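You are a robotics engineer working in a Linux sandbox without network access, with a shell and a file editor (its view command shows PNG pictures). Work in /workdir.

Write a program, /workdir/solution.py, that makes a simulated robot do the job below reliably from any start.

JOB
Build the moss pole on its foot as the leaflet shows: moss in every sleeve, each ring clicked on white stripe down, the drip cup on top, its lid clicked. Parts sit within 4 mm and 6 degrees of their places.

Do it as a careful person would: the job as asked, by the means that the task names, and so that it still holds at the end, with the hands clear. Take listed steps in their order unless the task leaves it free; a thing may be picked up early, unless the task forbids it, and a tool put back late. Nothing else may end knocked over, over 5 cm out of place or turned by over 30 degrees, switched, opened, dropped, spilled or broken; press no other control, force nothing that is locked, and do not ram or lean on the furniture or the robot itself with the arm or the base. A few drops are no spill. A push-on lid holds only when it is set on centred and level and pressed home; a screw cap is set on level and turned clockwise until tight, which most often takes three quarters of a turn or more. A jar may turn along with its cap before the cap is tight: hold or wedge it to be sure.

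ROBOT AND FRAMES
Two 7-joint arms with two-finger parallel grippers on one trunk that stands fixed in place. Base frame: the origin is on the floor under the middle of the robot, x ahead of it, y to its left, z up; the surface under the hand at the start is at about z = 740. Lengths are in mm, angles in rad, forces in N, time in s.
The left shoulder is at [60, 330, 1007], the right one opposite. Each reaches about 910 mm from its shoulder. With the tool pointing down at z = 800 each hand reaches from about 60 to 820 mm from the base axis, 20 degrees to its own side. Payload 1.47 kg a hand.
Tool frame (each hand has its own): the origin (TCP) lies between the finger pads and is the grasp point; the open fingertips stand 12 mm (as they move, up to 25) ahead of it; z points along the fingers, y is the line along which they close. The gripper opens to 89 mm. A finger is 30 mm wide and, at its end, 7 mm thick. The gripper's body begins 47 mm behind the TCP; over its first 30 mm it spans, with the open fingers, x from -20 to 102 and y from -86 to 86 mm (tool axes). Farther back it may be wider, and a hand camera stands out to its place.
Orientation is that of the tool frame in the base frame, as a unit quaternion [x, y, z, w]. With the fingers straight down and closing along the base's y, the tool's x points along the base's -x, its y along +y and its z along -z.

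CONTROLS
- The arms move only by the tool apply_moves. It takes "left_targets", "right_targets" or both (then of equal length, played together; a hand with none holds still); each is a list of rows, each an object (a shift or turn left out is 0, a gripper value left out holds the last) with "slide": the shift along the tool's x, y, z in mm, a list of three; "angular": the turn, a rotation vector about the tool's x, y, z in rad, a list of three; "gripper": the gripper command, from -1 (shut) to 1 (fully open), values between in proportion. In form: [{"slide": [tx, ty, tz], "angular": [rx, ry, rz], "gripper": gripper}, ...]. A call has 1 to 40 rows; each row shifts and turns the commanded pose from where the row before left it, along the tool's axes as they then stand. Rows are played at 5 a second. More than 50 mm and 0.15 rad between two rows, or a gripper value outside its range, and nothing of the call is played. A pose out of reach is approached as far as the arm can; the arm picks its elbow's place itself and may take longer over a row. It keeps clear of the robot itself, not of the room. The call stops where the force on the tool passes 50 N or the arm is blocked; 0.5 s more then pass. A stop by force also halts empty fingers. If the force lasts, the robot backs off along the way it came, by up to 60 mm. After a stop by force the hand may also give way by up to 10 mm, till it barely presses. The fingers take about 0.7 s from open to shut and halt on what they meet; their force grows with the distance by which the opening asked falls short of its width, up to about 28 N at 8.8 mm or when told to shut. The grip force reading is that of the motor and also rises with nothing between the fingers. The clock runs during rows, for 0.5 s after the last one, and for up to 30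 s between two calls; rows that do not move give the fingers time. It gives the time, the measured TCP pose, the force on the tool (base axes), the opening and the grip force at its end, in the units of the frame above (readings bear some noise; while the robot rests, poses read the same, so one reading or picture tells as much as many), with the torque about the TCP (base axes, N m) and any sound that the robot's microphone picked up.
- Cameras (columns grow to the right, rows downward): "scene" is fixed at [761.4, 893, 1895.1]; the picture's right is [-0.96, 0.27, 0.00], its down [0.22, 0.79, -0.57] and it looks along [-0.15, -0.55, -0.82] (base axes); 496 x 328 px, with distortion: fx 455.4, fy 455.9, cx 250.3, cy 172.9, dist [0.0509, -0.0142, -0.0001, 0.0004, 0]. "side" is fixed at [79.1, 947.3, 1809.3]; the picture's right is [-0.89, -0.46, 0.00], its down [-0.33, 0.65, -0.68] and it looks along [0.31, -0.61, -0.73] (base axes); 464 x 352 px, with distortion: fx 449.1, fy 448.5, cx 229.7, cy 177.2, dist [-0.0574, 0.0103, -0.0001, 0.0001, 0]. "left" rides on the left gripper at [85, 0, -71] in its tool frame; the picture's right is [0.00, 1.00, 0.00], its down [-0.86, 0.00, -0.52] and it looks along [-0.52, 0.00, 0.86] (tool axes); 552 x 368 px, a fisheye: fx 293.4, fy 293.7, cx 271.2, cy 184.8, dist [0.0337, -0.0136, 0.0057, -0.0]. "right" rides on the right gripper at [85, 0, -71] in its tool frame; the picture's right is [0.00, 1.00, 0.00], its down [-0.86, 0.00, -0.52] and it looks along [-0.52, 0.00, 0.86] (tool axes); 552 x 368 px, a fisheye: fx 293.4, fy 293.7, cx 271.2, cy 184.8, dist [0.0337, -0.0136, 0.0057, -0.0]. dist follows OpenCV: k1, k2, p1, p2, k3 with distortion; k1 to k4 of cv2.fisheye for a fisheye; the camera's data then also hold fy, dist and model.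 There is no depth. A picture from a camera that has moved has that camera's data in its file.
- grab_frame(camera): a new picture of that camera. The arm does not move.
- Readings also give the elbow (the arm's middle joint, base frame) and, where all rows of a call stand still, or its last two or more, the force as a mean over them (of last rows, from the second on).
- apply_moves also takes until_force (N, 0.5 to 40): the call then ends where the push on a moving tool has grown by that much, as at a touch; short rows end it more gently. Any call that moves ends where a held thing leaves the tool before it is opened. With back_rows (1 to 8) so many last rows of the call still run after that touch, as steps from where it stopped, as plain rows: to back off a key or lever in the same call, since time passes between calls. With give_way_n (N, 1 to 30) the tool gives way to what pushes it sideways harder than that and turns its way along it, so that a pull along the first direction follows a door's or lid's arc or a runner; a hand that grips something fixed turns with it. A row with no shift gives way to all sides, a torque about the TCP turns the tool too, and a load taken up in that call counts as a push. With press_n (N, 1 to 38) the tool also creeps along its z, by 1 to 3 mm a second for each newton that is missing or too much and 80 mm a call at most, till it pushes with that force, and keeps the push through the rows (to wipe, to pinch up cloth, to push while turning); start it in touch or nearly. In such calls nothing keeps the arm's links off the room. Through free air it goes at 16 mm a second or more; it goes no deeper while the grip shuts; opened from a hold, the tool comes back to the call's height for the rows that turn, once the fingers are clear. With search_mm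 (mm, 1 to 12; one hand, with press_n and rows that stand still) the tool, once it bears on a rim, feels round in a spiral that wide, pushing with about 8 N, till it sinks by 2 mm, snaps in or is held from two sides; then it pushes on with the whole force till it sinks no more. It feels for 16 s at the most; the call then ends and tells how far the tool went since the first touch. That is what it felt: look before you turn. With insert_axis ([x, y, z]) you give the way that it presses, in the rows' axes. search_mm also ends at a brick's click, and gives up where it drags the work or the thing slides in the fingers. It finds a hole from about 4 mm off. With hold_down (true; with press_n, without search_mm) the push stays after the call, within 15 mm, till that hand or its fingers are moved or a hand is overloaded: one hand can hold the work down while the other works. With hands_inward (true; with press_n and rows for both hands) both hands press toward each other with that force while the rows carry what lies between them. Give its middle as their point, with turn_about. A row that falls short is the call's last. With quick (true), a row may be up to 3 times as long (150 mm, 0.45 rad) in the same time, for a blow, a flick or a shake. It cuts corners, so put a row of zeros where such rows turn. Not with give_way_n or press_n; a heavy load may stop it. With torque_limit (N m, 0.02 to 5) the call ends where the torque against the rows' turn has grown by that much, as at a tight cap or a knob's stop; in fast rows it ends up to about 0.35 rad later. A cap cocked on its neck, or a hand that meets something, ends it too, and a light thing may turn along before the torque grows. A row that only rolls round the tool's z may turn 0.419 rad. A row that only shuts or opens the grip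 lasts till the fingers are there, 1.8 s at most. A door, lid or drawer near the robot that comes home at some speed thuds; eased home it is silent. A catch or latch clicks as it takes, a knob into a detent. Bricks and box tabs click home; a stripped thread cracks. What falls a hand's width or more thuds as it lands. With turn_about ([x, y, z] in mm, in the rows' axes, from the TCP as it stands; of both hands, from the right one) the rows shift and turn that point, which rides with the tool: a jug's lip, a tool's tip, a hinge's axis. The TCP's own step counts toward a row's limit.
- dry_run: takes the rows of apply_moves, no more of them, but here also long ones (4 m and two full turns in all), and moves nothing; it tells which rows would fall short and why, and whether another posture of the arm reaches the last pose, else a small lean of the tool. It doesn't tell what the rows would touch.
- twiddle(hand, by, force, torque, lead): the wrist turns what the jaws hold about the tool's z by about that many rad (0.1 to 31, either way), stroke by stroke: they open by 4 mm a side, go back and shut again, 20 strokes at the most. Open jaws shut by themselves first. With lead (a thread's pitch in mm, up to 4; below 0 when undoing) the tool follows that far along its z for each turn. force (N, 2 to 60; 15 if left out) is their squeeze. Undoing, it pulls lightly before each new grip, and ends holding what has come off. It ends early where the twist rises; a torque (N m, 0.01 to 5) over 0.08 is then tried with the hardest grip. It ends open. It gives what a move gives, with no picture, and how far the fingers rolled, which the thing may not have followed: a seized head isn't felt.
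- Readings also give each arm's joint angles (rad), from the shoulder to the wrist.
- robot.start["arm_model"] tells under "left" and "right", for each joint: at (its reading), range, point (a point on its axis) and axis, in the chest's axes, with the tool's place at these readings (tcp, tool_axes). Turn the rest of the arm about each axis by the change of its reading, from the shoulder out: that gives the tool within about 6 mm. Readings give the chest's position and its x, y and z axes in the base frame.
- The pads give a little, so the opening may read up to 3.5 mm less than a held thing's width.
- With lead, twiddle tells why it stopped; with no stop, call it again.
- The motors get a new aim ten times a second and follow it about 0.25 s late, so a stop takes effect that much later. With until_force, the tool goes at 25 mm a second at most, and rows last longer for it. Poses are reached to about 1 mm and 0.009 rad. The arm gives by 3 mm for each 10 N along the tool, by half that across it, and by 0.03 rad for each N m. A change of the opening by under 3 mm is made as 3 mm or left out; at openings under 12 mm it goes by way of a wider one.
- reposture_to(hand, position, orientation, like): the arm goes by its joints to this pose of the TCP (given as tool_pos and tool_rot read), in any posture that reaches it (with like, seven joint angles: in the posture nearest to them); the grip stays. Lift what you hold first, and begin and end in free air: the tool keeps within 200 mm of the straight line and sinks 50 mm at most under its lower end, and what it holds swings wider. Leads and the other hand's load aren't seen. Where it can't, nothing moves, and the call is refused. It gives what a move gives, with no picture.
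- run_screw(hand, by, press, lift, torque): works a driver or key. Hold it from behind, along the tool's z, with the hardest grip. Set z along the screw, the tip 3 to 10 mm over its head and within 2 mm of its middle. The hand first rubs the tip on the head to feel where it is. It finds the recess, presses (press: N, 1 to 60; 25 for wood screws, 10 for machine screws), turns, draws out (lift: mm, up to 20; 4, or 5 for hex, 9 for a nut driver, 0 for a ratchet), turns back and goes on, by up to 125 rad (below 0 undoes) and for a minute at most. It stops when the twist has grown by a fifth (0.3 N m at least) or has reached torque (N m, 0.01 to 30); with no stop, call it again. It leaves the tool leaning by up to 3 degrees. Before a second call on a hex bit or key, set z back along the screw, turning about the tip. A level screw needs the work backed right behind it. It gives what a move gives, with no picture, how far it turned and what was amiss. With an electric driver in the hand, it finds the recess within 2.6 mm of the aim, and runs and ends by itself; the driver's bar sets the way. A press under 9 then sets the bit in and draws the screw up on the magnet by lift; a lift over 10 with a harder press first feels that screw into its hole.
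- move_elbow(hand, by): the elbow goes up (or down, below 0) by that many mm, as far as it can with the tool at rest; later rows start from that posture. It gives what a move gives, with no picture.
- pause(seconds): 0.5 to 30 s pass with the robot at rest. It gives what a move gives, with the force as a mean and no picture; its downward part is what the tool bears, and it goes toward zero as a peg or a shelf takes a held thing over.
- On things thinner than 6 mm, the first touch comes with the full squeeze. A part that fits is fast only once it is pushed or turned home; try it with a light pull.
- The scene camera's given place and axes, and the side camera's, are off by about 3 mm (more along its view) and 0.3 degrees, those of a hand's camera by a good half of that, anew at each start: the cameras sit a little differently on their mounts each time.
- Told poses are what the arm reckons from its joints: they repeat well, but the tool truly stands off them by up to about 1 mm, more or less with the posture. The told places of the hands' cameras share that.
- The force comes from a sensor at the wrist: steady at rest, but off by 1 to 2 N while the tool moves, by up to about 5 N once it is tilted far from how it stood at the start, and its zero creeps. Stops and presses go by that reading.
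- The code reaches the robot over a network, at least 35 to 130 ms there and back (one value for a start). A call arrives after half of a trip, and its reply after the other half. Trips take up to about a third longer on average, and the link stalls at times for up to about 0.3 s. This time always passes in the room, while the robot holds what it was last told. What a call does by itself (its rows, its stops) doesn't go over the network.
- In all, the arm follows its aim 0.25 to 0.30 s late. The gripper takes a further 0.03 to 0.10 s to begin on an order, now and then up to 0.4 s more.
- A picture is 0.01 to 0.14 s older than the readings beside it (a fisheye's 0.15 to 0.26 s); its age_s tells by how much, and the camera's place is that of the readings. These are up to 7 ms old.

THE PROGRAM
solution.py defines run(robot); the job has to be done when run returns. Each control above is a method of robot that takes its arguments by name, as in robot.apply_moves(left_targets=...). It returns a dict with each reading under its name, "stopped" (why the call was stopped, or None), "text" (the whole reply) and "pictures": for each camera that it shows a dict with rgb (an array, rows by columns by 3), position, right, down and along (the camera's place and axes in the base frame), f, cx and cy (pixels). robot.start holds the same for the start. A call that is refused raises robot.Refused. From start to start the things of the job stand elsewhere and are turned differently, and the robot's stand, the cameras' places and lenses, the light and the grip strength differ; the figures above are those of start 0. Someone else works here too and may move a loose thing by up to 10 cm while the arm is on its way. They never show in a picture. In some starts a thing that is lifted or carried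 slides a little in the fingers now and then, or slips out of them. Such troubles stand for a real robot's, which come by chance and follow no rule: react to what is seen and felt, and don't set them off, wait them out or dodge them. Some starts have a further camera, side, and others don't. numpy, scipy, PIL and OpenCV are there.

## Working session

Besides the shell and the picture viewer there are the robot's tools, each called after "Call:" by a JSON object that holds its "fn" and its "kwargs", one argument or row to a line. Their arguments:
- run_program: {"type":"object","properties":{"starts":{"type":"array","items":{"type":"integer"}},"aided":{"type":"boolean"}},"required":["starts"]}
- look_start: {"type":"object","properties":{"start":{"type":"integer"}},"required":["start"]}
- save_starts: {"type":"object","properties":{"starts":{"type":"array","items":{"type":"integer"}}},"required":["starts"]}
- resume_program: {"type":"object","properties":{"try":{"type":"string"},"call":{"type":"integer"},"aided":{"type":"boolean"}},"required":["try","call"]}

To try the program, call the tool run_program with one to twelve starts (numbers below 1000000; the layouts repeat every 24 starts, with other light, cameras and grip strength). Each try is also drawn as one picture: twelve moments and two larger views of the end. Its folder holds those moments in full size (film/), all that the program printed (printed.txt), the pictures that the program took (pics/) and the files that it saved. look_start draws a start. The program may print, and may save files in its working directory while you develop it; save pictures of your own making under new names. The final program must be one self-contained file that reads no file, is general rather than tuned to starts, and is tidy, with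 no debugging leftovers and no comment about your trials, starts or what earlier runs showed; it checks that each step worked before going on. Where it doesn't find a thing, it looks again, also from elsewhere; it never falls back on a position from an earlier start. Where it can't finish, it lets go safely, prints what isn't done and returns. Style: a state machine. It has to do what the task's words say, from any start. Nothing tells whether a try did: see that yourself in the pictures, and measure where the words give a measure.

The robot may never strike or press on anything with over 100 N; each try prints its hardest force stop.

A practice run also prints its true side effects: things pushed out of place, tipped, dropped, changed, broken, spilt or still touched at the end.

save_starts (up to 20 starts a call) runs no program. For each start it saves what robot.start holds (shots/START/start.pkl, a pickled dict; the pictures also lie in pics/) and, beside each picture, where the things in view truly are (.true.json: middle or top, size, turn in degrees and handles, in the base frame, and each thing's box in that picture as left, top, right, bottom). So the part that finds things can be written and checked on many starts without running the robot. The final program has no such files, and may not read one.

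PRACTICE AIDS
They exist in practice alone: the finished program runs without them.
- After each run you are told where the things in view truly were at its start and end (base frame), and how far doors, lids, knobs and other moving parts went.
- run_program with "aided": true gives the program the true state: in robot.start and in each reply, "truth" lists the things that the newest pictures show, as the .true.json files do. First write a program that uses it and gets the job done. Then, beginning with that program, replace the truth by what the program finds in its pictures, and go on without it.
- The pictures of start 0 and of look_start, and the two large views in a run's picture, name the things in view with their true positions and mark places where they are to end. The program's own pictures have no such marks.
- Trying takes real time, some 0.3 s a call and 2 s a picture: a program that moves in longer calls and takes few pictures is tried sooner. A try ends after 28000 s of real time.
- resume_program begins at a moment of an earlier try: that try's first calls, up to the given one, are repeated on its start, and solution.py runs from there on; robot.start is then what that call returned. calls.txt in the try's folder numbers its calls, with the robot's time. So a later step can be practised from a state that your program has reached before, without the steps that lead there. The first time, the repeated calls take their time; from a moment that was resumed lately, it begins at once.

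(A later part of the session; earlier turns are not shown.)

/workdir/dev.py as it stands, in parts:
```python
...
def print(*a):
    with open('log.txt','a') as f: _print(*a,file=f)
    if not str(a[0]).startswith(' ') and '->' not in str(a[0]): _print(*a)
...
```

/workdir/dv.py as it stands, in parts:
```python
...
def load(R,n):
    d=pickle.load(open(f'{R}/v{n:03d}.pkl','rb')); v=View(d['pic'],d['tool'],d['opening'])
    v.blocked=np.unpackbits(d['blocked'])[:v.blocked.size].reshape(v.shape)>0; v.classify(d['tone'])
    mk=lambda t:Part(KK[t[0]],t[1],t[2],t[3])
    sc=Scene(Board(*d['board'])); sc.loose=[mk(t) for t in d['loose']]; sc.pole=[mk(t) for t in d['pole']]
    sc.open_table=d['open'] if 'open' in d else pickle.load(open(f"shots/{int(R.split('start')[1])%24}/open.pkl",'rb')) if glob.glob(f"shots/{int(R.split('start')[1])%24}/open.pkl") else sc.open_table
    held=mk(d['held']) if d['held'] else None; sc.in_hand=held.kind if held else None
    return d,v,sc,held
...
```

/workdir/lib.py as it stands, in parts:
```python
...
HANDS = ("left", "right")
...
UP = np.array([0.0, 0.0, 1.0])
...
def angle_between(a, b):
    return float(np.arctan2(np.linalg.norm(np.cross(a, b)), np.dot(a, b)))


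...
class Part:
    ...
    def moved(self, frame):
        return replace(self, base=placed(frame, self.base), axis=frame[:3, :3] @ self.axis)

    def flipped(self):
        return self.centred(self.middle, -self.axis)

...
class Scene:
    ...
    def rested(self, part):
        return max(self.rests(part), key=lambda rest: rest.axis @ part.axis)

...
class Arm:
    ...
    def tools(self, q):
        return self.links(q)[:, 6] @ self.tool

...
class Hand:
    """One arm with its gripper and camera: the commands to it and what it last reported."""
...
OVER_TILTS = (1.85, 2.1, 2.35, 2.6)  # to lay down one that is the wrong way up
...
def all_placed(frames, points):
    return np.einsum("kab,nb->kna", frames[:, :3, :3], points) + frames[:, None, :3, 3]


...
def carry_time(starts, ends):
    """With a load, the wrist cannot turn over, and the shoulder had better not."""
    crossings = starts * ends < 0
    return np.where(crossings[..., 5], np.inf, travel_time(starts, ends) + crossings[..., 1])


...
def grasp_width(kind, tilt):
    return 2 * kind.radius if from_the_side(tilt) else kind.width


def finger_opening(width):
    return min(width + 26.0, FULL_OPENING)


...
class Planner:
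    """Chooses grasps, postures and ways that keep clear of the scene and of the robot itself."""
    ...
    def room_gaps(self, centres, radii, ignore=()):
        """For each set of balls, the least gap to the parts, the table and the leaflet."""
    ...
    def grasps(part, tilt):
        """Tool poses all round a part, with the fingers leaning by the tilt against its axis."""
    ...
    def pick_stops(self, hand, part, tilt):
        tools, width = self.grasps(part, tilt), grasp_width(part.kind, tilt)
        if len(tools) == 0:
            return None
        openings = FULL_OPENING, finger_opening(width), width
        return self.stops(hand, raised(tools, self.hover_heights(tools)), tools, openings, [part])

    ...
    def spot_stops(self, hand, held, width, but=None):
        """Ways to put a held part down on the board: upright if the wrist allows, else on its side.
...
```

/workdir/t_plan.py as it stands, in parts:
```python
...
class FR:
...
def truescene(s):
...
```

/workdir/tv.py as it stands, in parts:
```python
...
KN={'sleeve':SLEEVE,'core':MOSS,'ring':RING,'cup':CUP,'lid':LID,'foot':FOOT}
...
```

```bash
cd /workdir && cat src/c_vision.py src/d_scene.py
```

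```text
# --------------------------------------------------------------------------------------------
# Seeing
# --------------------------------------------------------------------------------------------

def ramp(value, zero, one):
    return np.clip((value - zero) / (one - zero), 0.0, 1.0)


def box(xs, ys, zs):
    return np.array([(x, y, z) for x in xs for y in ys for z in zs], float)


def gripper_hulls(opening):
    """Convex pieces of the gripper that its own camera sees, in the tool frame."""
    tip, hulls = fingertip(opening), [box((-22, 22), (-55, -20, 20, 55), (-42, -50))]
    for side in (-1, 1):
        pad = opening / 2 + np.array([0.0, 7.0, 13.0, 30.0])
        hulls.append(box((-15, 15), side * pad[:2], tip - np.array([0, 20, 42])))
        hulls.append(box((-10, 10), side * pad[1:3], tip - np.array([8, 42])))
        hulls.append(np.vstack([box((-15, 15), side * (pad[0] + [2, 19]), [tip - 40]),
                                box((-15, 15), side * (pad[0] + [-12, 36]), [tip - 62])]))
    return hulls


class View:
    """One picture of a hand camera, with its geometry and the colours of the kit marked."""

    def __init__(self, picture, tool, opening):
        self.eye = np.array(picture["position"])
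        self.axes = np.column_stack([picture["right"], picture["down"], picture["along"]])
        self.focal = np.array([picture["f"], picture.get("fy", picture["f"])])
        self.centre = np.array([picture["cx"], picture["cy"]]) - 0.5
        self.bend = np.append(picture["dist"][3::-1], 1.0)
        self.light = ((np.asarray(picture["rgb"], np.float32)[..., :3] / 255 + 0.055) / 1.055) ** 2.4
        self.shape = self.light.shape[:2]
        red, green, blue = cv2.split(np.log(cv2.GaussianBlur(self.light, (0, 0), 0.7) + 0.002))
        self.tones = np.dstack([red - green, blue - green, green])
        self.blocked = self.mask([placed(tool, hull) for hull in gripper_hulls(opening)], grow=4)
        self.hints, self.marks, self.evidence = {}, {}, {}
        self.pale = self.wood = None

    def project(self, points):
        local = (points - self.eye) @ self.axes
        off = np.maximum(np.hypot(local[..., 0], local[..., 1]), 1e-9)
        angle = np.minimum(np.arctan2(off, local[..., 2]), 1.5)
        radius = angle * np.polyval(self.bend, angle ** 2)
        return self.centre + self.focal * local[..., :2] * (radius / off)[..., None]

    def rays(self, pixels):
        flat = (pixels - self.centre) / self.focal
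        radius = np.maximum(np.linalg.norm(flat, axis=-1, keepdims=True), 1e-9)
        angles = np.linspace(0, 1.5, 151)
        angle = np.interp(radius, angles * np.polyval(self.bend, angles ** 2), angles)
        return np.concatenate([flat / radius * np.sin(angle), np.cos(angle)], -1) @ self.axes.T

    @staticmethod
    def sample(image, pixels, beyond=0.0):
        """Values of an image at a two-dimensional array of pixels."""
        return cv2.remap(np.asarray(image, np.float32), pixels.astype(np.float32), None,
                         cv2.INTER_LINEAR, borderValue=(beyond,) * 4)

    def polygon(self, hull):
        return cv2.convexHull(self.project(hull).astype(np.float32))

    def mask(self, hulls, grow=0):
        image = np.zeros(self.shape, np.uint8)
        for hull in hulls:
            if np.max(unit(hull - self.eye) @ self.axes[:, 2]) > 0.4:
                cv2.fillConvexPoly(image, np.round(self.polygon(hull) * 16).astype(np.int32), 1, shift=4)
        return cv2.dilate(image, np.ones((2 * grow + 1,) * 2, np.uint8)) > 0

    def parts_mask(self, parts, grow=0):
        return self.mask([hull for part in parts for hull in part.hulls()], grow)

    def block_balls(self, centres, radii):
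        """Marks what is hidden behind these balls."""
        angles = np.linspace(0, 2 * np.pi, 12, endpoint=False)[:, None]
        hulls = []
        for centre, radius in zip(centres, radii):
            first, second = across(unit(centre - self.eye))
            hulls.append(centre + radius * (np.cos(angles) * first + np.sin(angles) * second))
        self.blocked |= self.mask(hulls)

    def ground(self, height):
        """Where every fourth pixel of every fourth row looks at a level plane."""
        rays = self.rays(np.dstack(np.meshgrid(np.arange(0, self.shape[1], 4), np.arange(0, self.shape[0], 4))))
        return self.eye + rays * (height - self.eye[2]) / np.minimum(rays[..., 2:], -0.05)

    def block_solid(self, distance):
        """Marks what is hidden behind a thing on the table, given by the distance from it."""
        heights = np.arange(TABLE_Z + 10, min(self.eye[2], TABLE_Z + 280), 30)
        hit = np.any([distance(self.ground(height)) < 0 for height in heights], axis=0)
        self.blocked |= cv2.resize(hit.astype(np.uint8), self.shape[::-1]) > 0

    def board_tone(self, board, parts):
        """The colour of the board in this picture, or None where too little of it is seen."""
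        covered = self.blocked | self.parts_mask(parts)
        tones = self.tones[::4, ::4][(board.outside(self.ground(BOARD_Z)) < -8) & ~covered[::4, ::4]]
        if len(tones) < 200:
            return None
        return np.median(tones[tones[:, 2] >= np.percentile(tones[:, 2], 60)], axis=0)

    def classify(self, board_tone):
        """Sorts the pixels by how their colour differs from the board's.

        For each kind of part, a hint falls off at its outline, a mark says that a pixel has its
        colour, and the evidence is 1 on it, -1 on bare wood and near 0 on other things.
        """
        red, blue, light = cv2.split(self.tones - board_tone.astype(np.float32))
        warm, green = 0.54 * red - 0.84 * blue, -0.84 * red - 0.54 * blue
        lit, plain = ramp(light, -4.4, -3.6), ramp(green, 0.35, 0.2)
        self.hints = {
            FOOT: ramp(warm, 0.0, -0.3) * plain * ramp(light, -3.2, -2.4),
            SLEEVE: ramp(light, -1.2, -2.8) * (1 - ramp(green, 0.3, 0.6) * lit),
            MOSS: ramp(green, 0.04, 0.3) * ramp(red, -0.4, -0.2) * ramp(blue, -0.1, -0.3) * lit,
            RING: ramp(red, 0.0, -0.28) * ramp(green, 0.1, 0.35) * ramp(blue, 0.7, 0.4),
            CUP: ramp(warm, 0.25, -0.3) * plain * ramp(light, -2.6, -1.6),
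            LID: ramp(blue, 0.35, 0.75) * ramp(red, -0.35, -0.75),
        }
        self.marks = {kind: hint > 0.5 for kind, hint in self.hints.items()}
        self.marks[FOOT] &= light < -0.45
        self.marks[RING] &= ramp(red, -0.2, -0.65) * ramp(green, 0.25, 0.6) > 0.5
        self.marks[CUP] = self.hints[CUP] > 0.6
        self.pale = (np.abs(green) < 0.14) & (np.abs(warm - 0.05) < 0.17) & (light > -0.7)
        self.wood = (np.abs(green) < 0.14) & (warm > -0.08) & (light > -2.0)
        gap = int(10 * self.focal[0] / max(self.eye[2] - BOARD_Z - 50, 100)) | 1
        brush = cv2.getStructuringElement(cv2.MORPH_ELLIPSE, (gap, gap))
        for kind, mark in self.marks.items():
            filled = cv2.morphologyEx((mark & ~self.blocked).astype(np.uint8), cv2.MORPH_CLOSE, brush)
            outlines = cv2.findContours(filled, cv2.RETR_EXTERNAL, cv2.CHAIN_APPROX_SIMPLE)[0]
            cv2.drawContours(filled, outlines, -1, 1, cv2.FILLED)
            against = np.where(self.wood & ((warm > 0.3) | (kind is not CUP)), -1.0, -0.3)
            self.evidence[kind] = np.where(filled > 0, 1.0, against)

    def hidden(self, part, others):
        """Where the robot or a nearer part covers the picture."""
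        reach = np.linalg.norm(part.middle - self.eye)
        nearer = [other for other in others if np.linalg.norm(other.middle - self.eye) < reach]
        return self.blocked | self.parts_mask(nearer, grow=2)

    def agreement(self, part, others):
        """The share of a part that is in view, and the mean evidence for it there.

        A glancing look counts for nothing.
        """
        hulls = part.hulls(part.coloured_pieces(self.eye))
        seen = self.mask(hulls) & ~self.hidden(part, others)
        if seen.sum() < 40 or unit(self.eye - part.middle)[2] < 0.4:
            return 0.0, 0.0
        return seen.sum() / cv2.contourArea(self.polygon(np.vstack(hulls))), self.evidence[part.kind][seen].mean()

    def unexplained(self, part, others):
        """The share of a part's picture that has its colour and lies on none of the others."""
        own, taken = self.parts_mask([part]), self.parts_mask(others)
        return np.sum(own & ~taken & ~self.blocked & (self.evidence[part.kind] > 0)) / max(own.sum(), 40)

    def coloured_share(self, part, others):
        """How much of a sleeve's floor, or of a ring's upper wall, has the part's colour."""
        angles = np.linspace(0, 2 * np.pi, 36, endpoint=False)
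        outward = np.column_stack([np.cos(angles), np.sin(angles), 0 * angles]) @ part.frame[:3, :3].T
        if part.kind is SLEEVE:
            points = np.vstack([part.at(1) + radius * outward for radius in (6, 10, 14, 18)])
        else:
            points = part.at(part.kind.height - STRIPE_TOP / 2 - 0.5) + part.kind.radius * outward
            points = points[np.sum(unit(self.eye - points) * outward, axis=1) > 0.3]
        if len(points) < 4:
            return None
        pixels = self.project(points)[None]
        seen = self.sample(self.hidden(part, others), pixels, beyond=1.0) < 0.1
        return self.sample(self.marks[part.kind], pixels)[seen].mean() if seen.mean() > 0.5 else None

    def find_edges(self, hint, pixels, normals, reach):
        """Looks along the normals for where a hint ends. Returns the offsets and the contrasts."""
        offsets = np.arange(-reach - 4.0, reach + 4.1, 0.5)
        line = pixels[:, None] + offsets[:, None] * normals[:, None]
        beside = normals[:, None, ::-1] * [1, -1]
        hints = sum(self.sample(hint, line + k * beside) for k in (-1.5, 0, 1.5)) / 3
        colours = sum(self.sample(self.light, line + k * beside) for k in (-1.5, 0, 1.5)) / 3

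        def fall(values):
            smooth = cv2.blur(values, (4, 1))
            return smooth[:, 4:-12] - smooth[:, 13:-3]

        contrast, rows = fall(hints), np.arange(len(pixels))
        best = np.argmax(contrast * (1 - 0.4 * (offsets[8:-8] / reach) ** 2), axis=1)
        change = np.einsum("nsc,nc->ns", colours, unit(fall(colours)[rows, best]))
        slope = change[:, :-2] - change[:, 2:]
        near = best[:, None] + 7 + np.arange(-4, 5)
        peak = near[rows, np.argmax(slope[rows[:, None], near], axis=1)]
        before, at, after = (slope[rows, peak + k] for k in (-1, 0, 1))
        fine = np.clip(0.5 * (after - before) / np.maximum(2 * at - before - after, 1e-6), -1, 1)
        return offsets[peak + 1] + 0.5 * fine, contrast[rows, best]

    def image_normals(self, points, tangents, outwards):
        pixels = self.project(points)
        normals = unit((self.project(points + 0.1 * tangents) - pixels)[:, ::-1] * [1, -1])
        facing = np.sum((self.project(points + 0.1 * outwards) - pixels) * normals, axis=1)
        return pixels, normals * np.sign(facing)[:, None]

    def outline(self, part, hidden):
        """The visible edges of a part, in groups: points, pixels, outward normals and their hint."""
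        frame, pieces = part.frame, part.coloured_pieces(self.eye)
        eye = (self.eye - part.base) @ frame[:3, :3]
        masks = [self.mask([hull]) for hull in part.hulls(pieces)] if len(pieces) > 1 else []
        edges = [(rim_of(np.array(piece, float), eye), self.hints[part.kind], masks[:index] + masks[index + 1:])
                 for index, piece in enumerate(pieces)]
        if part.kind is RING:
            edges.append((ring_hole(eye), self.hints[RING], []))
        if part.kind is CUP and eye[2] > CUP.height + 10:
            edges.append((hole_edge(CUP_MOUTH, CUP.height), self.tones[..., 2] / 3, []))
        for (points, tangents, outwards), hint, own in edges:
            shown = (points[:, 2] > part.sunk + 1) | (part.sunk == 0)
            if shown.any():
                points = placed(frame, points[shown])
                pixels, normals = self.image_normals(points, *(v[shown] @ frame[:3, :3].T for v in (tangents, outwards)))
                covered = np.any([hidden] + own, axis=0)
                free = self.sample(covered, (pixels + 2 * normals)[None], beyond=1.0)[0] < 0.1
                if free.sum() > 2:
                    yield points[free], pixels[free], normals[free], hint


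def hole_edge(radius, height):
    """Points, tangents and inward directions along the edge of a round hole."""
    angles = np.linspace(0, 2 * np.pi, 44, endpoint=False)
    outward = np.column_stack([np.cos(angles), np.sin(angles), 0 * angles])
    return np.array([radius * outward + height * UP, np.cross(UP, outward), -outward])


def ring_hole(eye):
    """The near edge of the hole in a ring's shelf, as far as the ring's wall lets it be seen."""
    shelf, rim = (RING_SHELF[1], RING.height) if eye[2] > RING.height / 2 else (RING_SHELF[0], 0.0)
    points, _, inward = edge = hole_edge(RING_HOLE, shelf)
    at_rim = points + (eye - points) * (rim - shelf) / (eye[2] - shelf + 1e-6)
    return edge[:, (inward @ eye < 0) & (np.hypot(at_rim[:, 0], at_rim[:, 1]) < 23)]


def rim_of(profile, eye):
    """Points, tangents and outward directions where a convex round solid turns away from the eye."""
    azimuth, off = np.arctan2(eye[1], eye[0]), max(np.hypot(eye[0], eye[1]), 1e-6)
    slants = unit(np.diff(profile, axis=0))
    normals = np.vstack([[0, -1], slants[:, ::-1] * [1, -1], [0, 1]])
    anchors = np.vstack([profile[0], profile])
    points, tangents = [], []
    for index, (radius, height) in enumerate(profile):
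        angles = np.linspace(0, 2 * np.pi, int(2 * radius) + 4, endpoint=False)
        facing = [normals[k, 0] * (off * np.cos(angles) - anchors[k, 0])
                  + normals[k, 1] * (eye[2] - anchors[k, 1]) > 0 for k in (index, index + 1)]
        angles = angles[facing[0] != facing[1]] + azimuth
        points.append(np.column_stack([radius * np.cos(angles), radius * np.sin(angles), height + 0 * angles]))
        tangents.append(np.column_stack([-np.sin(angles), np.cos(angles), 0 * angles]))
    for low, high, normal in zip(profile[:-1], profile[1:], normals[1:]):
        cosine = (low[0] - normal[1] * (eye[2] - low[1]) / normal[0]) / off
        if abs(cosine) < 1:
            count = int(np.linalg.norm(high - low) / 3) + 1
            shares = (np.arange(count)[:, None] + 0.5) / count
            for angle in azimuth + np.arccos(cosine) * np.array([-1, 1]):
                first, last = (np.array([r * np.cos(angle), r * np.sin(angle), z]) for r, z in (low, high))
                points.append(first + shares * (last - first))
                tangents.append(np.tile(unit(last - first), (count, 1)))
    points, tangents = np.vstack(points), np.vstack(tangents)
    outwards = unit(np.cross(tangents, points - eye))
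    away = np.sum(outwards * (points - profile[:, 1].mean() * UP), axis=1, keepdims=True)
    return points, tangents, outwards * np.sign(away)


def robust_step(slopes, offsets, usable, scale, prior_slopes, prior_offsets):
< truncated lines 267-295 >
...hidden)):
            for points, pixels, normals, hint in view.outline(part, covered):
                offsets, contrast = view.find_edges(hint, pixels + shifts[index], normals, reach)
                moves = list(np.eye(3)) + [np.cross(np.cross(part.axis, side), points - part.middle)
                                           for side in sideways]
                slopes = [np.sum((view.project(points + 0.01 * move) - pixels) * normals, 1) / 0.01
                          for move in moves]
                slopes += [normals * (other == index) for other in range(len(views))]
                rows.append(np.column_stack(slopes + [offsets, contrast > least_contrast(part.kind)]))
        if not rows:
            return start, 0.0
        rows = np.vstack(rows)
        slopes, offsets, usable = rows[:, :-2], rows[:, -2], rows[:, -1]
        back = np.concatenate([start.middle - part.middle, sideways @ start.axis, -shifts.ravel()])
        step = robust_step(slopes, offsets, usable, reach / 3, np.diag(stiffness), stiffness * back)
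        part = part.centred(part.middle + step[:3], unit(part.axis + step[3:5] @ sideways))
        shifts += step[5:].reshape(-1, 2)
    matched = usable * ramp(np.abs(offsets - slopes @ step), 2.4, 0.6)
    return part, float(matched.sum() / max(len(rows), 25))
# --------------------------------------------------------------------------------------------
# What is on the table
# --------------------------------------------------------------------------------------------

CELL = 4.0
GROUND = np.dstack([*np.meshgrid(np.arange(120, 920, CELL), np.arange(-760, 760, CELL))])
GOOD_FIT, FAIR_FIT = 0.75, 0.55


def ground_at(height):
    return np.dstack([GROUND, np.broadcast_to(height, GROUND.shape[:2])])


def top_view(views, images, hidden, height):
    """The mean of the views' images on a level plane, cell by cell; 0 where no view sees it."""
    total = weight = 0.0
    for view, image, covered in zip(views, images, hidden):
        pixels = view.project(ground_at(height))
        total = total + view.sample(image * ~covered, pixels)
        weight = weight + view.sample(~covered, pixels)
    return total / np.maximum(weight, 1.0)


def stencil(length, width=None, yaw=0.0, reach=None):
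    """An averaging kernel over the cells: a disc of that diameter, or a turned rectangle."""
    count = int((reach or length) / CELL)
    steps = CELL * np.arange(-count, count + 1)
    cells = np.dstack(np.meshgrid(steps, steps)) @ turn(UP, yaw)[:2, :2]
    if width is None:
        inside = np.linalg.norm(cells, axis=2) <= length / 2
    else:
        inside = np.all(np.abs(cells) <= [length / 2, width / 2], axis=2)
    return (inside / inside.sum()).astype(np.float32)


def blob_scores(layer, length, width=None, yaws=(0.0,)):
    """How well a disc, or a rectangle at each yaw, is filled while its surroundings are not."""
    scores = []
    for yaw in yaws:
        inner, gap, outer = (stencil(length + more, width and width + more, yaw, length) for more in (-4, 12, 36))
        around = (outer > 0) & (gap == 0)
        crowded = cv2.filter2D(np.maximum(layer, 0), -1, (around / around.sum()).astype(np.float32))
        scores.append(cv2.filter2D(layer, -1, inner) - 1.5 * np.maximum(crowded - 0.2, 0))
    return np.array(scores)


def peaks(score, least, count):
    """The cells where a score is highest in its neighbourhood, best first."""
    score = cv2.GaussianBlur(score, (0, 0), 1.0)
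    cells = np.argwhere((score >= cv2.dilate(score, np.ones((7, 7), np.uint8))) & (score > least))
    return sorted(map(tuple, cells), key=lambda cell: -score[cell])[:count]


def find_board(views):
    """The rectangle of the board's size that takes in the most pale wood, or None."""
    parts = [np.any([view.marks[kind] for kind in (SLEEVE, MOSS, RING, LID)], axis=0) for view in views]
    pale = top_view(views, [2.0 * view.pale - 1 for view in views],
                    [view.blocked | covered for view, covered in zip(views, parts)], BOARD_Z)
    best = 0.25, None
    for yaw in np.radians(np.arange(-10, 10.1, 0.5)):
        kernel = stencil(BOARD_SIZE[1] + 1, BOARD_SIZE[0] + 1, yaw + np.pi / 2)
        score = cv2.filter2D(pale, -1, kernel, borderType=cv2.BORDER_CONSTANT)
        cell = np.unravel_index(np.argmax(score), score.shape)
        if score[cell] > best[0]:
            best = score[cell], Board(GROUND[cell], turn(UP, yaw)[:2, :2])
    return best[1]


def find_open_table(views, board):
    """For each cell, how far it is from anything large that stands on the table or was not seen."""
    wood = top_view(views, [1.0 * view.wood for view in views], [view.blocked for view in views], TABLE_Z)
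    clear = ((wood > 0.5) | (board.outside(GROUND) < 30)).astype(np.uint8)
    clear = cv2.morphologyEx(clear, cv2.MORPH_OPEN, np.ones((5, 5), np.uint8))
    clear = cv2.morphologyEx(clear, cv2.MORPH_CLOSE, (stencil(110, reach=56) > 0).astype(np.uint8))
    return CELL * cv2.distanceTransform(np.pad(clear, 1), cv2.DIST_L2, 5)[1:-1, 1:-1]


def wrong_way_up(part, views, others):
    """Above 0 where a sleeve's floor or a ring's stripe is seen at the part's top end."""
    if part.kind not in (SLEEVE, RING):
        return 0.0
    doubts = [0.0]
    for view in views:
        shares = [view.coloured_share(end, others) for end in (part, part.flipped())]
        if None not in shares:
            doubts.append(shares[1] - shares[0])
    return max(doubts) + min(doubts)


class Scene:
    """The board, the loose parts on and beside it, and the pole as far as it is built."""

    def __init__(self, board):
        self.board, self.loose, self.pole = board, [], []
        self.in_hand = None
        self.open_table = np.full(GROUND.shape[:2], 1000.0)

    @property
    def parts(self):
        return self.loose + self.pole

    @property
    def steps_left(self):
        return STEPS[max(len(self.pole) - 1, 0):]

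    @property
    def socket(self):
        """The part of the pole that takes the next one."""
        return self.pole[-2] if self.pole[-1].kind is MOSS else self.pole[-1]

    def next_place(self):
        """The next part where it is to end."""
        kind = self.steps_left[0]
        sunk = 0.0 if kind is RING else kind.sink
        return Part(kind, self.socket.top - kind.sink * UP, sunk=sunk)

    def others(self, part):
        return [other for other in self.parts if other is not part and other.sunk < other.kind.height]

    def missing(self, kind):
        """How many parts of a kind are still to be found."""
        found = sum(part.kind is kind for part in self.loose) + (self.in_hand is kind)
        return self.steps_left.count(kind) - found

    @property
    def unfound(self):
        return sum(self.missing(kind) for kind in set(STEPS))

    def leaflet_distance(self, points):
        """How far points are from what stands beyond the board: the leaflet, leaning back, or the like."""
        cells = np.round((points[..., 1::-1] - GROUND[0, 0, ::-1]) / CELL).astype(int)
        cells = np.clip(cells, 0, np.array(self.open_table.shape) - 1)
        above = 0.59 * (points[..., 2] - TABLE_Z) - 0.81 * (self.board.beyond(points) - 30)
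        return np.maximum(above, self.open_table[cells[..., 0], cells[..., 1]] - 12)

    def move_pole(self, shift):
        self.pole = [part.moved(pose(shift)) for part in self.pole]

    def nearest(self, part):
        """The loose part that is most likely this one."""
        alike = [other for other in self.loose if other.kind is part.kind]
        return min(alike, key=lambda other: np.linalg.norm(other.middle - part.middle), default=None)

    def rests(self, part):
        """Poses near this one in which it can rest: standing, lying or leaning over the board's edge."""
        board, radius, half = self.board, part.kind.radius, part.kind.height / 2
        outside, way_up = board.outside(part.middle), np.sign(part.axis[2])
        if part.lying:
            return [part.laid(part.heading).resting(TABLE_Z if outside > 0 else BOARD_Z)]
        standing, poses = part.centred(part.middle, way_up * UP), []
        if -4 < outside < radius + 6:
            lean = np.arctan2(BOARD_Z - TABLE_Z, max(outside, 3) + radius - 0.3 * half - 1)
            axis = np.cos(lean) * UP + np.sin(lean) * board.outward(part.middle)
            poses.append(part.centred(part.middle, way_up * axis).resting(TABLE_Z))
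        if not 5 < outside < radius - 4:
            poses.append(standing.resting(BOARD_Z if outside < radius / 2 else TABLE_Z))
        return poses

    def rested(self, part):
        return max(self.rests(part), key=lambda rest: rest.axis @ part.axis)

    def settle(self, guess, views, others):
        """Fits a loose part; it rests on the board or table unless the pictures speak against it."""
        steady = (angle_between(guess.axis, self.rested(guess).axis) < 0.1
                  and not -20 < self.board.outside(guess.middle) < 35)
        free, free_quality = fit(guess, views, others, slack=(20, 20, 4, 0.04 if steady else 0.25))
        rested, quality = max((fit(rest, views, others, slack=(10, 10, 2, 0.02), reaches=(5, 3, 3))
                               for rest in self.rests(free)), key=lambda result: result[1])
        return (self.rested(rested), quality) if quality > free_quality - 0.2 else (free, free_quality)

    def identify(self, guess, views, others):
        """Fits a loose part; where there is doubt, also the other way up or lying another way."""
        part, quality = self.settle(guess, views, others)
        doubt = wrong_way_up(part, views, others)
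        if part.kind in (FOOT, MOSS) or (quality > GOOD_FIT and doubt < 0.1 and not part.lying):
            return part, quality
        rivals = [part.flipped()]
        if part.lying:
            count = 2 if part.kind is SLEEVE else 6
            rivals = [self.rested(part.laid(part.heading + 2 * np.pi * k / count)) for k in range(1, count)]
        results = [(quality - doubt + (0.03 if part.lying else 0.15), part, quality)]
        for rival in rivals:
            other, other_quality = self.settle(rival, views, others)
            results.append((other_quality - wrong_way_up(other, views, others), other, other_quality))
        return max(results, key=lambda result: result[0])[1:]

    def guesses(self, kind, views, known, margin, fallen):
        """Poses in which a part would cover its colour where no known part explains the pictures."""
        hidden = [view.blocked | view.parts_mask(known, grow=1) for view in views]
        evidence, level = [view.evidence[kind] for view in views], self.board.level(GROUND)
        region = (self.board.outside(GROUND) < margin) & (self.open_table > 0)

        def cover(height, *shape):
            return blob_scores(top_view(views, evidence, hidden, level + height), *shape) * region

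        heights = {FOOT: (5,), LID: (9,), RING: (14, 26)}.get(kind, np.linspace(4, kind.height - 4, 4))
        score = np.mean([cover(height, 2 * kind.radius)[0] for height in heights], axis=0)
        found = [Part(kind, ground_at(level)[cell]) for cell in peaks(score, 0.2, 6)]
        if fallen:
            yaws = np.linspace(0, np.pi, 12, endpoint=False)
            scores = cover(kind.radius, kind.height, 2 * kind.radius, yaws)
            for cell in peaks(scores.max(axis=0), 0.3, 4):
                heading = yaws[np.argmax(scores[(slice(None), *cell)])]
                heading += np.pi * ((GROUND[cell] - self.board.middle) @ [np.cos(heading), np.sin(heading)] < 0)
                found.append(self.rested(Part(kind, ground_at(level)[cell]).laid(heading)))
        return found

    def search(self, kind, views, known, least, margin=170.0, fallen=False):
        """Parts of a kind that the views show besides the known ones, best first."""
        results = []
        for guess in self.guesses(kind, views, known, margin, fallen):
            part, quality = self.identify(guess, views, known)
            shares, support = np.array([view.agreement(part, known) for view in views]).T
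            if quality > least and shares.max() > 0.4 and np.average(support, weights=shares) > 0.3:
                results.append((quality + 0.3 * np.average(support, weights=shares), part))
        found = []
        for _, part in sorted(results, key=lambda result: -result[0]):
            apart = all(other.distance(part.middle) > 0.6 * part.kind.radius for other in known + found)
            if apart and any(view.unexplained(part, known + found) > 0.4 for view in views):
                found.append(part)
        return found

    def find_missing(self, views, margin=170.0):
        """Adds the loose parts that the views show: first the plain ones, then the hard ones."""
        for least, fallen in ((GOOD_FIT, False), (FAIR_FIT, True)):
            for kind in (SLEEVE, MOSS, RING, LID, CUP):
                if self.missing(kind) > 0:
                    self.loose += self.search(kind, views, self.parts, least, margin, fallen)[:self.missing(kind)]

    def find_foot(self, views):
        """Finds the foot and moves the pole to it. Tells whether it was seen."""
        feet = self.search(FOOT, views, [], FAIR_FIT)
        if feet and self.pole:
            self.move_pole((feet[0].base - self.pole[0].base) * [1, 1, 0])
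        self.pole = self.pole or [self.rested(replace(foot, axis=UP)) for foot in feet[:1]]
        return bool(feet)

    def find_seated(self, view, misread):
        """The next part as a view shows it in its place on the pole, or None."""
        place = self.next_place().moved(pose(misread * UP))
        if place.kind is MOSS:
            share, support = view.agreement(replace(place, sunk=MOSS.height - 4), self.loose)
            return place if share > 0.5 and support > 0.4 else None
        seen, quality = fit(place, [view], self.others(None), slack=(5, 5, 3, 0.05))
        off = seen.top - place.top
        return seen if quality > 0.45 and np.hypot(*off[:2]) < 7 and abs(off[2]) < 6 and seen.lean < 0.1 else None

    def update(self, view, wanted=None):
        """Drops the parts that a view shows to be gone, refits the near ones and finds the missing."""
        share, support = view.agreement(self.pole[0], self.others(self.pole[0]))
        if share > 0.3 and support < 0.3:
            self.find_foot([view])
        for part in list(self.loose):
            share, support = view.agreement(part, self.others(part))
            near = wanted is not None and wanted.distance(part.middle) < 90
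            if share < 0.6 or (support > 0.25 and not near):
                continue
            self.loose.remove(part)
            better, quality = self.identify(part, [view], self.others(None))
            if quality > (FAIR_FIT if part is wanted else GOOD_FIT):
                self.loose.append(better)
            elif support > -0.1 and part is not wanted:
                self.loose.append(part)
        self.find_missing([view])
```

```bash
cd /workdir && cat dv.py t_plan.py lg.sh; ls runs | tail -30
```

```text
from tv import *
import sys
KK={k.name:k for k in (FOOT,SLEEVE,MOSS,RING,CUP,LID)}
def load(R,n):
    d=pickle.load(open(f'{R}/v{n:03d}.pkl','rb')); v=View(d['pic'],d['tool'],d['opening'])
    v.blocked=np.unpackbits(d['blocked'])[:v.blocked.size].reshape(v.shape)>0; v.classify(d['tone'])
    mk=lambda t:Part(KK[t[0]],t[1],t[2],t[3])
    sc=Scene(Board(*d['board'])); sc.loose=[mk(t) for t in d['loose']]; sc.pole=[mk(t) for t in d['pole']]
    sc.open_table=d['open'] if 'open' in d else pickle.load(open(f"shots/{int(R.split('start')[1])%24}/open.pkl",'rb')) if glob.glob(f"shots/{int(R.split('start')[1])%24}/open.pkl") else sc.open_table
    held=mk(d['held']) if d['held'] else None; sc.in_hand=held.kind if held else None
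    return d,v,sc,held
def rundir(a):
    a=str(a).split(':'); return glob.glob(f'runs/{int(a[0]):03d}_start'+(a[1] if len(a)>1 else '*'))[0]
if __name__=='__main__':
    R=rundir(sys.argv[1]); ims=[]; mode=sys.argv[2]
    for n in map(int,sys.argv[3:]):
        d,v,sc,held=load(R,n); P=[p for p in sc.parts if p.sunk<p.kind.height]+([held.moved(d['tool'])] if held else [])
        if 'o' in mode or 'r' in mode:
            im=draw(v,P if 'o' in mode else [],sc=1,others=P); cv2.putText(im,f"{n} {d['state']}",(3,14),0,.5,(0,0,255),1); ims.append(im)
        if 'm' in mode: ims.append(marks(v))
    mosaic(ims,3 if len(ims)>4 and len(ims)%3==0 or len(ims)==3 or len(ims)==5 else 2 if len(ims)>1 else 1)
from tv import *
import sys
class FR:
    def __init__(s,d): s.start=d
def truescene(s):
    T=starttruth(s); sc=Scene(tboard(T))
    for t in T:
        k=KN.get(t['name'].split()[-1])
        if not k: continue
        c=np.array(t['centre'],float); ax=UP
        if t['tilt']>80: ax=np.array([0,1.,0])
        elif t['tilt']>5: ax=turn([0,1,0],-np.radians(t['tilt']))@UP
        p=sc.rested(Part(k,np.zeros(3)).centred(c,ax))
        (sc.pole if k is FOOT else sc.loose).append(p)
    sc.open_table=pickle.load(open(f'shots/{s}/open.pkl','rb'))
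    return sc
def go(pl,h,q):
    w=next(pl.ways(h,q),None); t=0
    if w is None: h.joints=q; return 99,'NOWAY'
    for v in w: t+=travel_time(h.joints,v); h.joints=v
    return t,len(w)
def sim(s,verbose):
    d=pickle.load(open(f'shots/{s}/start.pkl','rb')); sc=truescene(s); H=[Hand(FR(d),h) for h in HANDS]; pl=Planner(sc,H); log=[]; T=0; t0=time.time()
    for h in H: T+=go(pl,h,pl.parked[h])[0]
    for it in range(20):
        if not sc.steps_left: break
        for p in pl.choices():
            h=p.hand; o=pl.other(h); h.opening=89
            t1,n0=go(pl,o,pl.parked[o]) if np.abs(o.joints-pl.parked[o]).max()>.05 else (0,0)
            if next(pl.ways(h,p.posture),None) is not None: break
            log.append('skip')
        else: log.append('NOPLAN '+sc.steps_left[0].name); break
        t2,n1=go(pl,h,p.posture)
        sc.loose.remove(p.part); h.held=p.part.moved(np.linalg.inv(p.grasp)); h.opening=p.part.kind.width
        h.joints=h.arm.follow(h.joints[None],shifted(p.grasp,UP*110)[None],8)[0][0]
        st=pl.spot_stops(h,h.held,p.width) if p.relay else pl.pole_stops(h,h.held)
        if st is None: log.append('NODROP'); break
        cc=st.costs+carry_time(h.joints,st.postures); i=np.argmin(cc); log+=['INF']*int(np.isinf(cc[i])); t3,n2=go(pl,h,st.postures[i])
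        if p.relay: sc.loose.append(sc.rested(h.held.moved(st.tools[i])))
        else: sc.pole.append(sc.next_place())
        tilt=angle_between(h.held.axis,-UP); h.held=None; h.opening=89
        h.joints=h.arm.follow(h.joints[None],shifted(st.tools[i],UP*60)[None],8)[0][0]; T+=t1+t2+t3
        odd=p.relay or tilt>.3 or p.posture[5]<0 or 'NOWAY' in (n0,n1,n2) or p.cost>18 or max(n0,n1,n2,key=str)==3
        if odd or verbose: log.append(f"[{it}{p.part.kind.name} {h.name[0]} {p.part.base[:2].round().astype(int).tolist()}{' RELAY' if p.relay else ''} t{tilt:.1f}{' over' if p.posture[5]<0 else ''} c{p.cost-np.linalg.norm(p.part.base-sc.pole[0].base)/60:.0f} w{n0}{n1}{n2}]")
    return f"{s} T{T:.0f} cpu{time.time()-t0:.0f} "+' '.join(log)
if __name__=='__main__':
    from multiprocessing import Pool
    S=list(map(int,sys.argv[1:])) or range(24)
    with Pool(2) as P:
        for r in P.starmap(sim,[(s,len(S)<4) for s in S]): print(r)
# brief log: only the noteworthy lines
for f in "$@"; do echo "== $f"; grep -vE "approach->GRASP|carry->AIM|grasp->CARRY|check->CHOOSE|aim->SEAT|seat->CHECK|relay=False|the force on the tool changed|refused|reposture .* False|survey->CHOOSE cpu.* v4" runs/$f/log.txt | cut -c1-190; done
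010_start20
010_start21
010_start22
010_start23
011_start0
011_start14
011_start3
012_start10
012_start2
012_start4
012_start5
012_start6
012_start7
012_start8
012_start9
013_start11
013_start12
013_start13
013_start15
013_start16
013_start17
014_start13
014_start16
014_start17
014_start18
014_start19
014_start20
015_start1
015_start15
015_start6
```

Call:
{"fn": "run_program", "kwargs": {
  "starts": [21,22,23],
  "aided": true
}}

```text
start 21: the program ran to its end; ended at 396 s after 245 calls; force stops 0; side effects: none; picture: runs/016_start21/film.png
truly, at the start (base frame, mm): cast pole foot middle [380.0, -70.0, 763.0], turned -66.0 degrees; black mesh sleeve middle [274.0, 345.0, 791.0], turned -127.0 degrees; pressed moss core middle [310.0, 52.0, 788.0], turned 57.0 degrees; black mesh sleeve middle [476.0, 351.0, 791.0], turned 33.0 degrees; pressed moss core middle [467.0, 227.0, 788.0], turned -147.0 degrees; black mesh sleeve middle [380.0, 289.0, 791.0], turned -37.0 degrees; pressed moss core middle [232.0, 104.0, 788.0], turned -103.0 degrees; white drip cup middle [505.0, -88.0, 774.0], turned 83.0 degrees; green joining ring middle [218.0, -157.0, 761.0], turned 44.0 degrees; green joining ring middle [327.0, -372.0, 763.0], turned 20.0 degrees; green joining ring middle [246.0, -459.0, 763.0], turned -111.0 degrees; blue drip lid middle [475.0, -371.0, 762.0], turned 104.0 degrees; moss pole kit board middle [388.0, -65.0, 744.0], turned -89.0 degrees; moss pole leaflet middle [720.0, -252.0, 873.0], turned -83.0 degrees
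truly, at the end (base frame, mm): cast pole foot middle [380.0, -70.0, 763.0], turned -66.0 degrees; black mesh sleeve middle [380.0, -71.0, 979.0], turned 143.0 degrees; pressed moss core middle [381.0, -70.0, 803.0], turned 56.0 degrees; black mesh sleeve middle [380.0, -70.0, 803.0], turned -12.0 degrees; pressed moss core middle [381.0, -72.0, 979.0], turned 140.0 degrees; black mesh sleeve middle [380.0, -71.0, 891.0], turned -8.0 degrees; pressed moss core middle [380.0, -71.0, 891.0], turned -130.0 degrees; white drip cup middle [380.0, -71.0, 1050.0], turned 97.0 degrees; green joining ring middle [380.0, -70.0, 851.0], turned 87.0 degrees; green joining ring middle [380.0, -71.0, 939.0], turned 109.0 degrees; green joining ring middle [380.0, -71.0, 1027.0], turned 9.0 degrees; blue drip lid middle [380.0, -71.0, 1082.0], turned 118.0 degrees
The moss pole is built.

start 22: the program ran to its end; ended at 397 s after 260 calls; force stops 0; side effects: none; picture: runs/016_start22/film.png
truly, at the start (base frame, mm): cast pole foot middle [488.0, 59.0, 763.0], turned 24.0 degrees; black mesh sleeve middle [616.0, 319.0, 791.0], turned -73.0 degrees; pressed moss core middle [333.0, -30.0, 788.0], turned -152.0 degrees; black mesh sleeve middle [617.0, 405.0, 791.0], turned -53.0 degrees; pressed moss core middle [363.0, 96.0, 788.0], turned -50.0 degrees; black mesh sleeve middle [495.0, 423.0, 791.0], turned -128.0 degrees; pressed moss core middle [352.0, 404.0, 788.0], turned 169.0 degrees; white drip cup middle [611.0, -87.0, 774.0], turned 52.0 degrees; green joining ring middle [359.0, -158.0, 763.0], turned -3.0 degrees; green joining ring middle [320.0, -337.0, 762.0], turned 67.0 degrees; green joining ring middle [417.0, -259.0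, 763.0], turned 12.0 degrees; blue drip lid middle [551.0, -284.0, 762.0], turned -156.0 degrees; moss pole kit board middle [487.0, 49.0, 744.0], turned -90.0 degrees
truly, at the end (base frame, mm): cast pole foot middle [488.0, 59.0, 763.0], turned 24.0 degrees; black mesh sleeve middle [488.0, 59.0, 803.0], turned -100.0 degrees; pressed moss core middle [489.0, 59.0, 891.0], turned -160.0 degrees; black mesh sleeve middle [489.0, 60.0, 891.0], turned -80.0 degrees; pressed moss core middle [489.0, 59.0, 803.0], turned -56.0 degrees; black mesh sleeve middle [489.0, 60.0, 979.0], turned 160.0 degrees; pressed moss core middle [489.0, 61.0, 979.0], turned 80.0 degrees; white drip cup middle [489.0, 60.0, 1050.0], turned 82.0 degrees; green joining ring middle [488.0, 59.0, 851.0], turned 31.0 degrees; green joining ring middle [489.0, 60.0, 1027.0], turned 145.0 degrees; green joining ring middle [489.0, 60.0, 939.0], turned 76.0 degrees; blue drip lid middle [489.0, 60.0, 1082.0], turned -151.0 degrees
Step 9: the ring needs another grasp.
Step 11: the lid is not between the fingers.
Step 11: the lid is not where it was seen.
The moss pole is built.

start 23: the program ran to its end; ended at 380 s after 247 calls; force stops 0; side effects: none; picture: runs/016_start23/film.png
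truly, at the start (base frame, mm): cast pole foot middle [380.0, -25.0, 763.0], turned -145.0 degrees; black mesh sleeve middle [415.0, 401.0, 791.0], turned -161.0 degrees; pressed moss core middle [260.0, 132.0, 788.0], turned 172.0 degrees; black mesh sleeve middle [397.0, 131.0, 791.0], turned 134.0 degrees; pressed moss core middle [224.0, 301.0, 788.0], turned -38.0 degrees; black mesh sleeve middle [437.0, 294.0, 791.0], turned -69.0 degrees; pressed moss core middle [430.0, 209.0, 788.0], turned -41.0 degrees; white drip cup middle [518.0, -2.0, 774.0], turned 156.0 degrees; green joining ring middle [301.0, -320.0, 763.0], turned -76.0 degrees; green joining ring middle [505.0, -176.0, 763.0], turned 110.0 degrees; green joining ring middle [284.0, -429.0, 763.0], turned 86.0 degrees; blue drip lid middle [371.0, -416.0, 762.0], turned 88.0 degrees; moss pole kit board middle [380.0, -10.0, 744.0], turned -90.0 degrees; moss pole leaflet middle [755.0, -152.0, 873.0], turned -72.0 degrees
truly, at the end (base frame, mm): cast pole foot middle [380.0, -25.0, 763.0], turned -145.0 degrees; black mesh sleeve middle [380.0, -24.0, 979.0], turned 96.0 degrees; pressed moss core middle [382.0, -25.0, 803.0], turned 160.0 degrees; black mesh sleeve middle [380.0, -25.0, 803.0], turned -155.0 degrees; pressed moss core middle [381.0, -24.0, 979.0], turned -16.0 degrees; black mesh sleeve middle [380.0, -24.0, 891.0], turned -124.0 degrees; pressed moss core middle [379.0, -24.0, 891.0], turned -12.0 degrees; white drip cup middle [380.0, -24.0, 1050.0], turned 170.0 degrees; green joining ring middle [380.0, -24.0, 939.0], turned -13.0 degrees; green joining ring middle [380.0, -25.0, 851.0], turned 126.0 degrees; green joining ring middle [380.0, -24.0, 1027.0],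 turned -178.0 degrees; blue drip lid middle [380.0, -24.0, 1082.0], turned 177.0 degrees
Step 4: the sleeve is not where it was seen.
The moss pole is built.
```

```bash
cd /workdir && cat > t_over.py <<'EOF'
from t_plan import *
from dv import load, rundir
s=int(sys.argv[1]); kind=KN[sys.argv[2]]
d=pickle.load(open(f'shots/{s}/start.pkl','rb')); sc=truescene(s); H=[Hand(FR(d),h) for h in HANDS]; pl=Planner(sc,H)
p=[p for p in sc.loose if p.kind is kind][0]; sc.loose.remove(p); p=sc.rested(p.flipped()); sc.loose.append(p)
print(p.middle,np.degrees(p.lean))
for h in H:
    for t in OVER_TILTS+(1.57,1.7,2.9,3.14):
        for sg in (-1,1):
            g=pl.grasps(p,sg*t); st=pl.pick_stops(h,p,sg*t)
            msg=f"{h.name} {sg*t} grasps {len(g)} picks {0 if st is None else len(st.costs)}"
            if len(g):
                w=grasp_width(kind,t); msg+=f" gaps {[round(float(pl.room_gaps(all_placed(g,b[:,:3]),b[:,3],[p]).max()),1) for b in map(gripper_balls,(finger_opening(w),w))]}"
            if st is not None:
                held=p.moved(np.linalg.inv(st.tools[0])); dr=pl.spot_stops(h,held,grasp_width(kind,t),p)
                msg+=f" heldang {angle_between(held.axis,-UP):.2f} drops {0 if dr is None else len(dr.costs)}"
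                if dr is not None: msg+=f" best {(st.costs+(carry_time(st.postures[:,None],dr.postures)+dr.costs).min(1)).min():.1f} lean {held.moved(dr.tools[0]).lean:.2f} z {dr.tools[0][2,2]:.2f}"
            print(msg)
EOF
OMP_NUM_THREADS=1 python t_over.py 15 cup
```

```text
[384.  41. 774.] 180.0
left -1.85 grasps 0 picks 0
left 1.85 grasps 0 picks 0
left -2.1 grasps 24 picks 0 gaps [-31.5, -31.5]
left 2.1 grasps 24 picks 0 gaps [7.2, -6.0]
left -2.35 grasps 24 picks 0 gaps [0.2, -4.0]
left 2.35 grasps 24 picks 0 gaps [14.4, -4.0]
left -2.6 grasps 24 picks 0 gaps [24.3, 2.2]
left 2.6 grasps 24 picks 0 gaps [24.6, 2.2]
left -1.57 grasps 0 picks 0
left 1.57 grasps 0 picks 0
left -1.7 grasps 0 picks 0
left 1.7 grasps 0 picks 0
left -2.9 grasps 24 picks 54 gaps [29.5, 14.7] heldang 2.90 drops 0
left 2.9 grasps 24 picks 68 gaps [32.7, 14.7] heldang 2.90 drops 0
left -3.14 grasps 24 picks 84 gaps [27.7, 27.9] heldang 3.14 drops 0
left 3.14 grasps 24 picks 84 gaps [27.5, 27.9] heldang 3.14 drops 0
right -1.85 grasps 0 picks 0
right 1.85 grasps 0 picks 0
right -2.1 grasps 24 picks 0 gaps [-31.5, -31.5]
right 2.1 grasps 24 picks 0 gaps [7.2, -6.0]
right -2.35 grasps 24 picks 0 gaps [0.2, -4.0]
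right 2.35 grasps 24 picks 0 gaps [14.4, -4.0]
right -2.6 grasps 24 picks 0 gaps [24.3, 2.2]
right 2.6 grasps 24 picks 0 gaps [24.6, 2.2]
right -1.57 grasps 0 picks 0
right 1.57 grasps 0 picks 0
right -1.7 grasps 0 picks 0
right 1.7 grasps 0 picks 0
right -2.9 grasps 24 picks 36 gaps [29.5, 14.7] heldang 2.90 drops 0
right 2.9 grasps 24 picks 44 gaps [32.7, 14.7] heldang 2.90 drops 0
right -3.14 grasps 24 picks 56 gaps [27.7, 27.9] heldang 3.14 drops 0
right 3.14 grasps 24 picks 56 gaps [27.5, 27.9] heldang 3.14 drops 0
```

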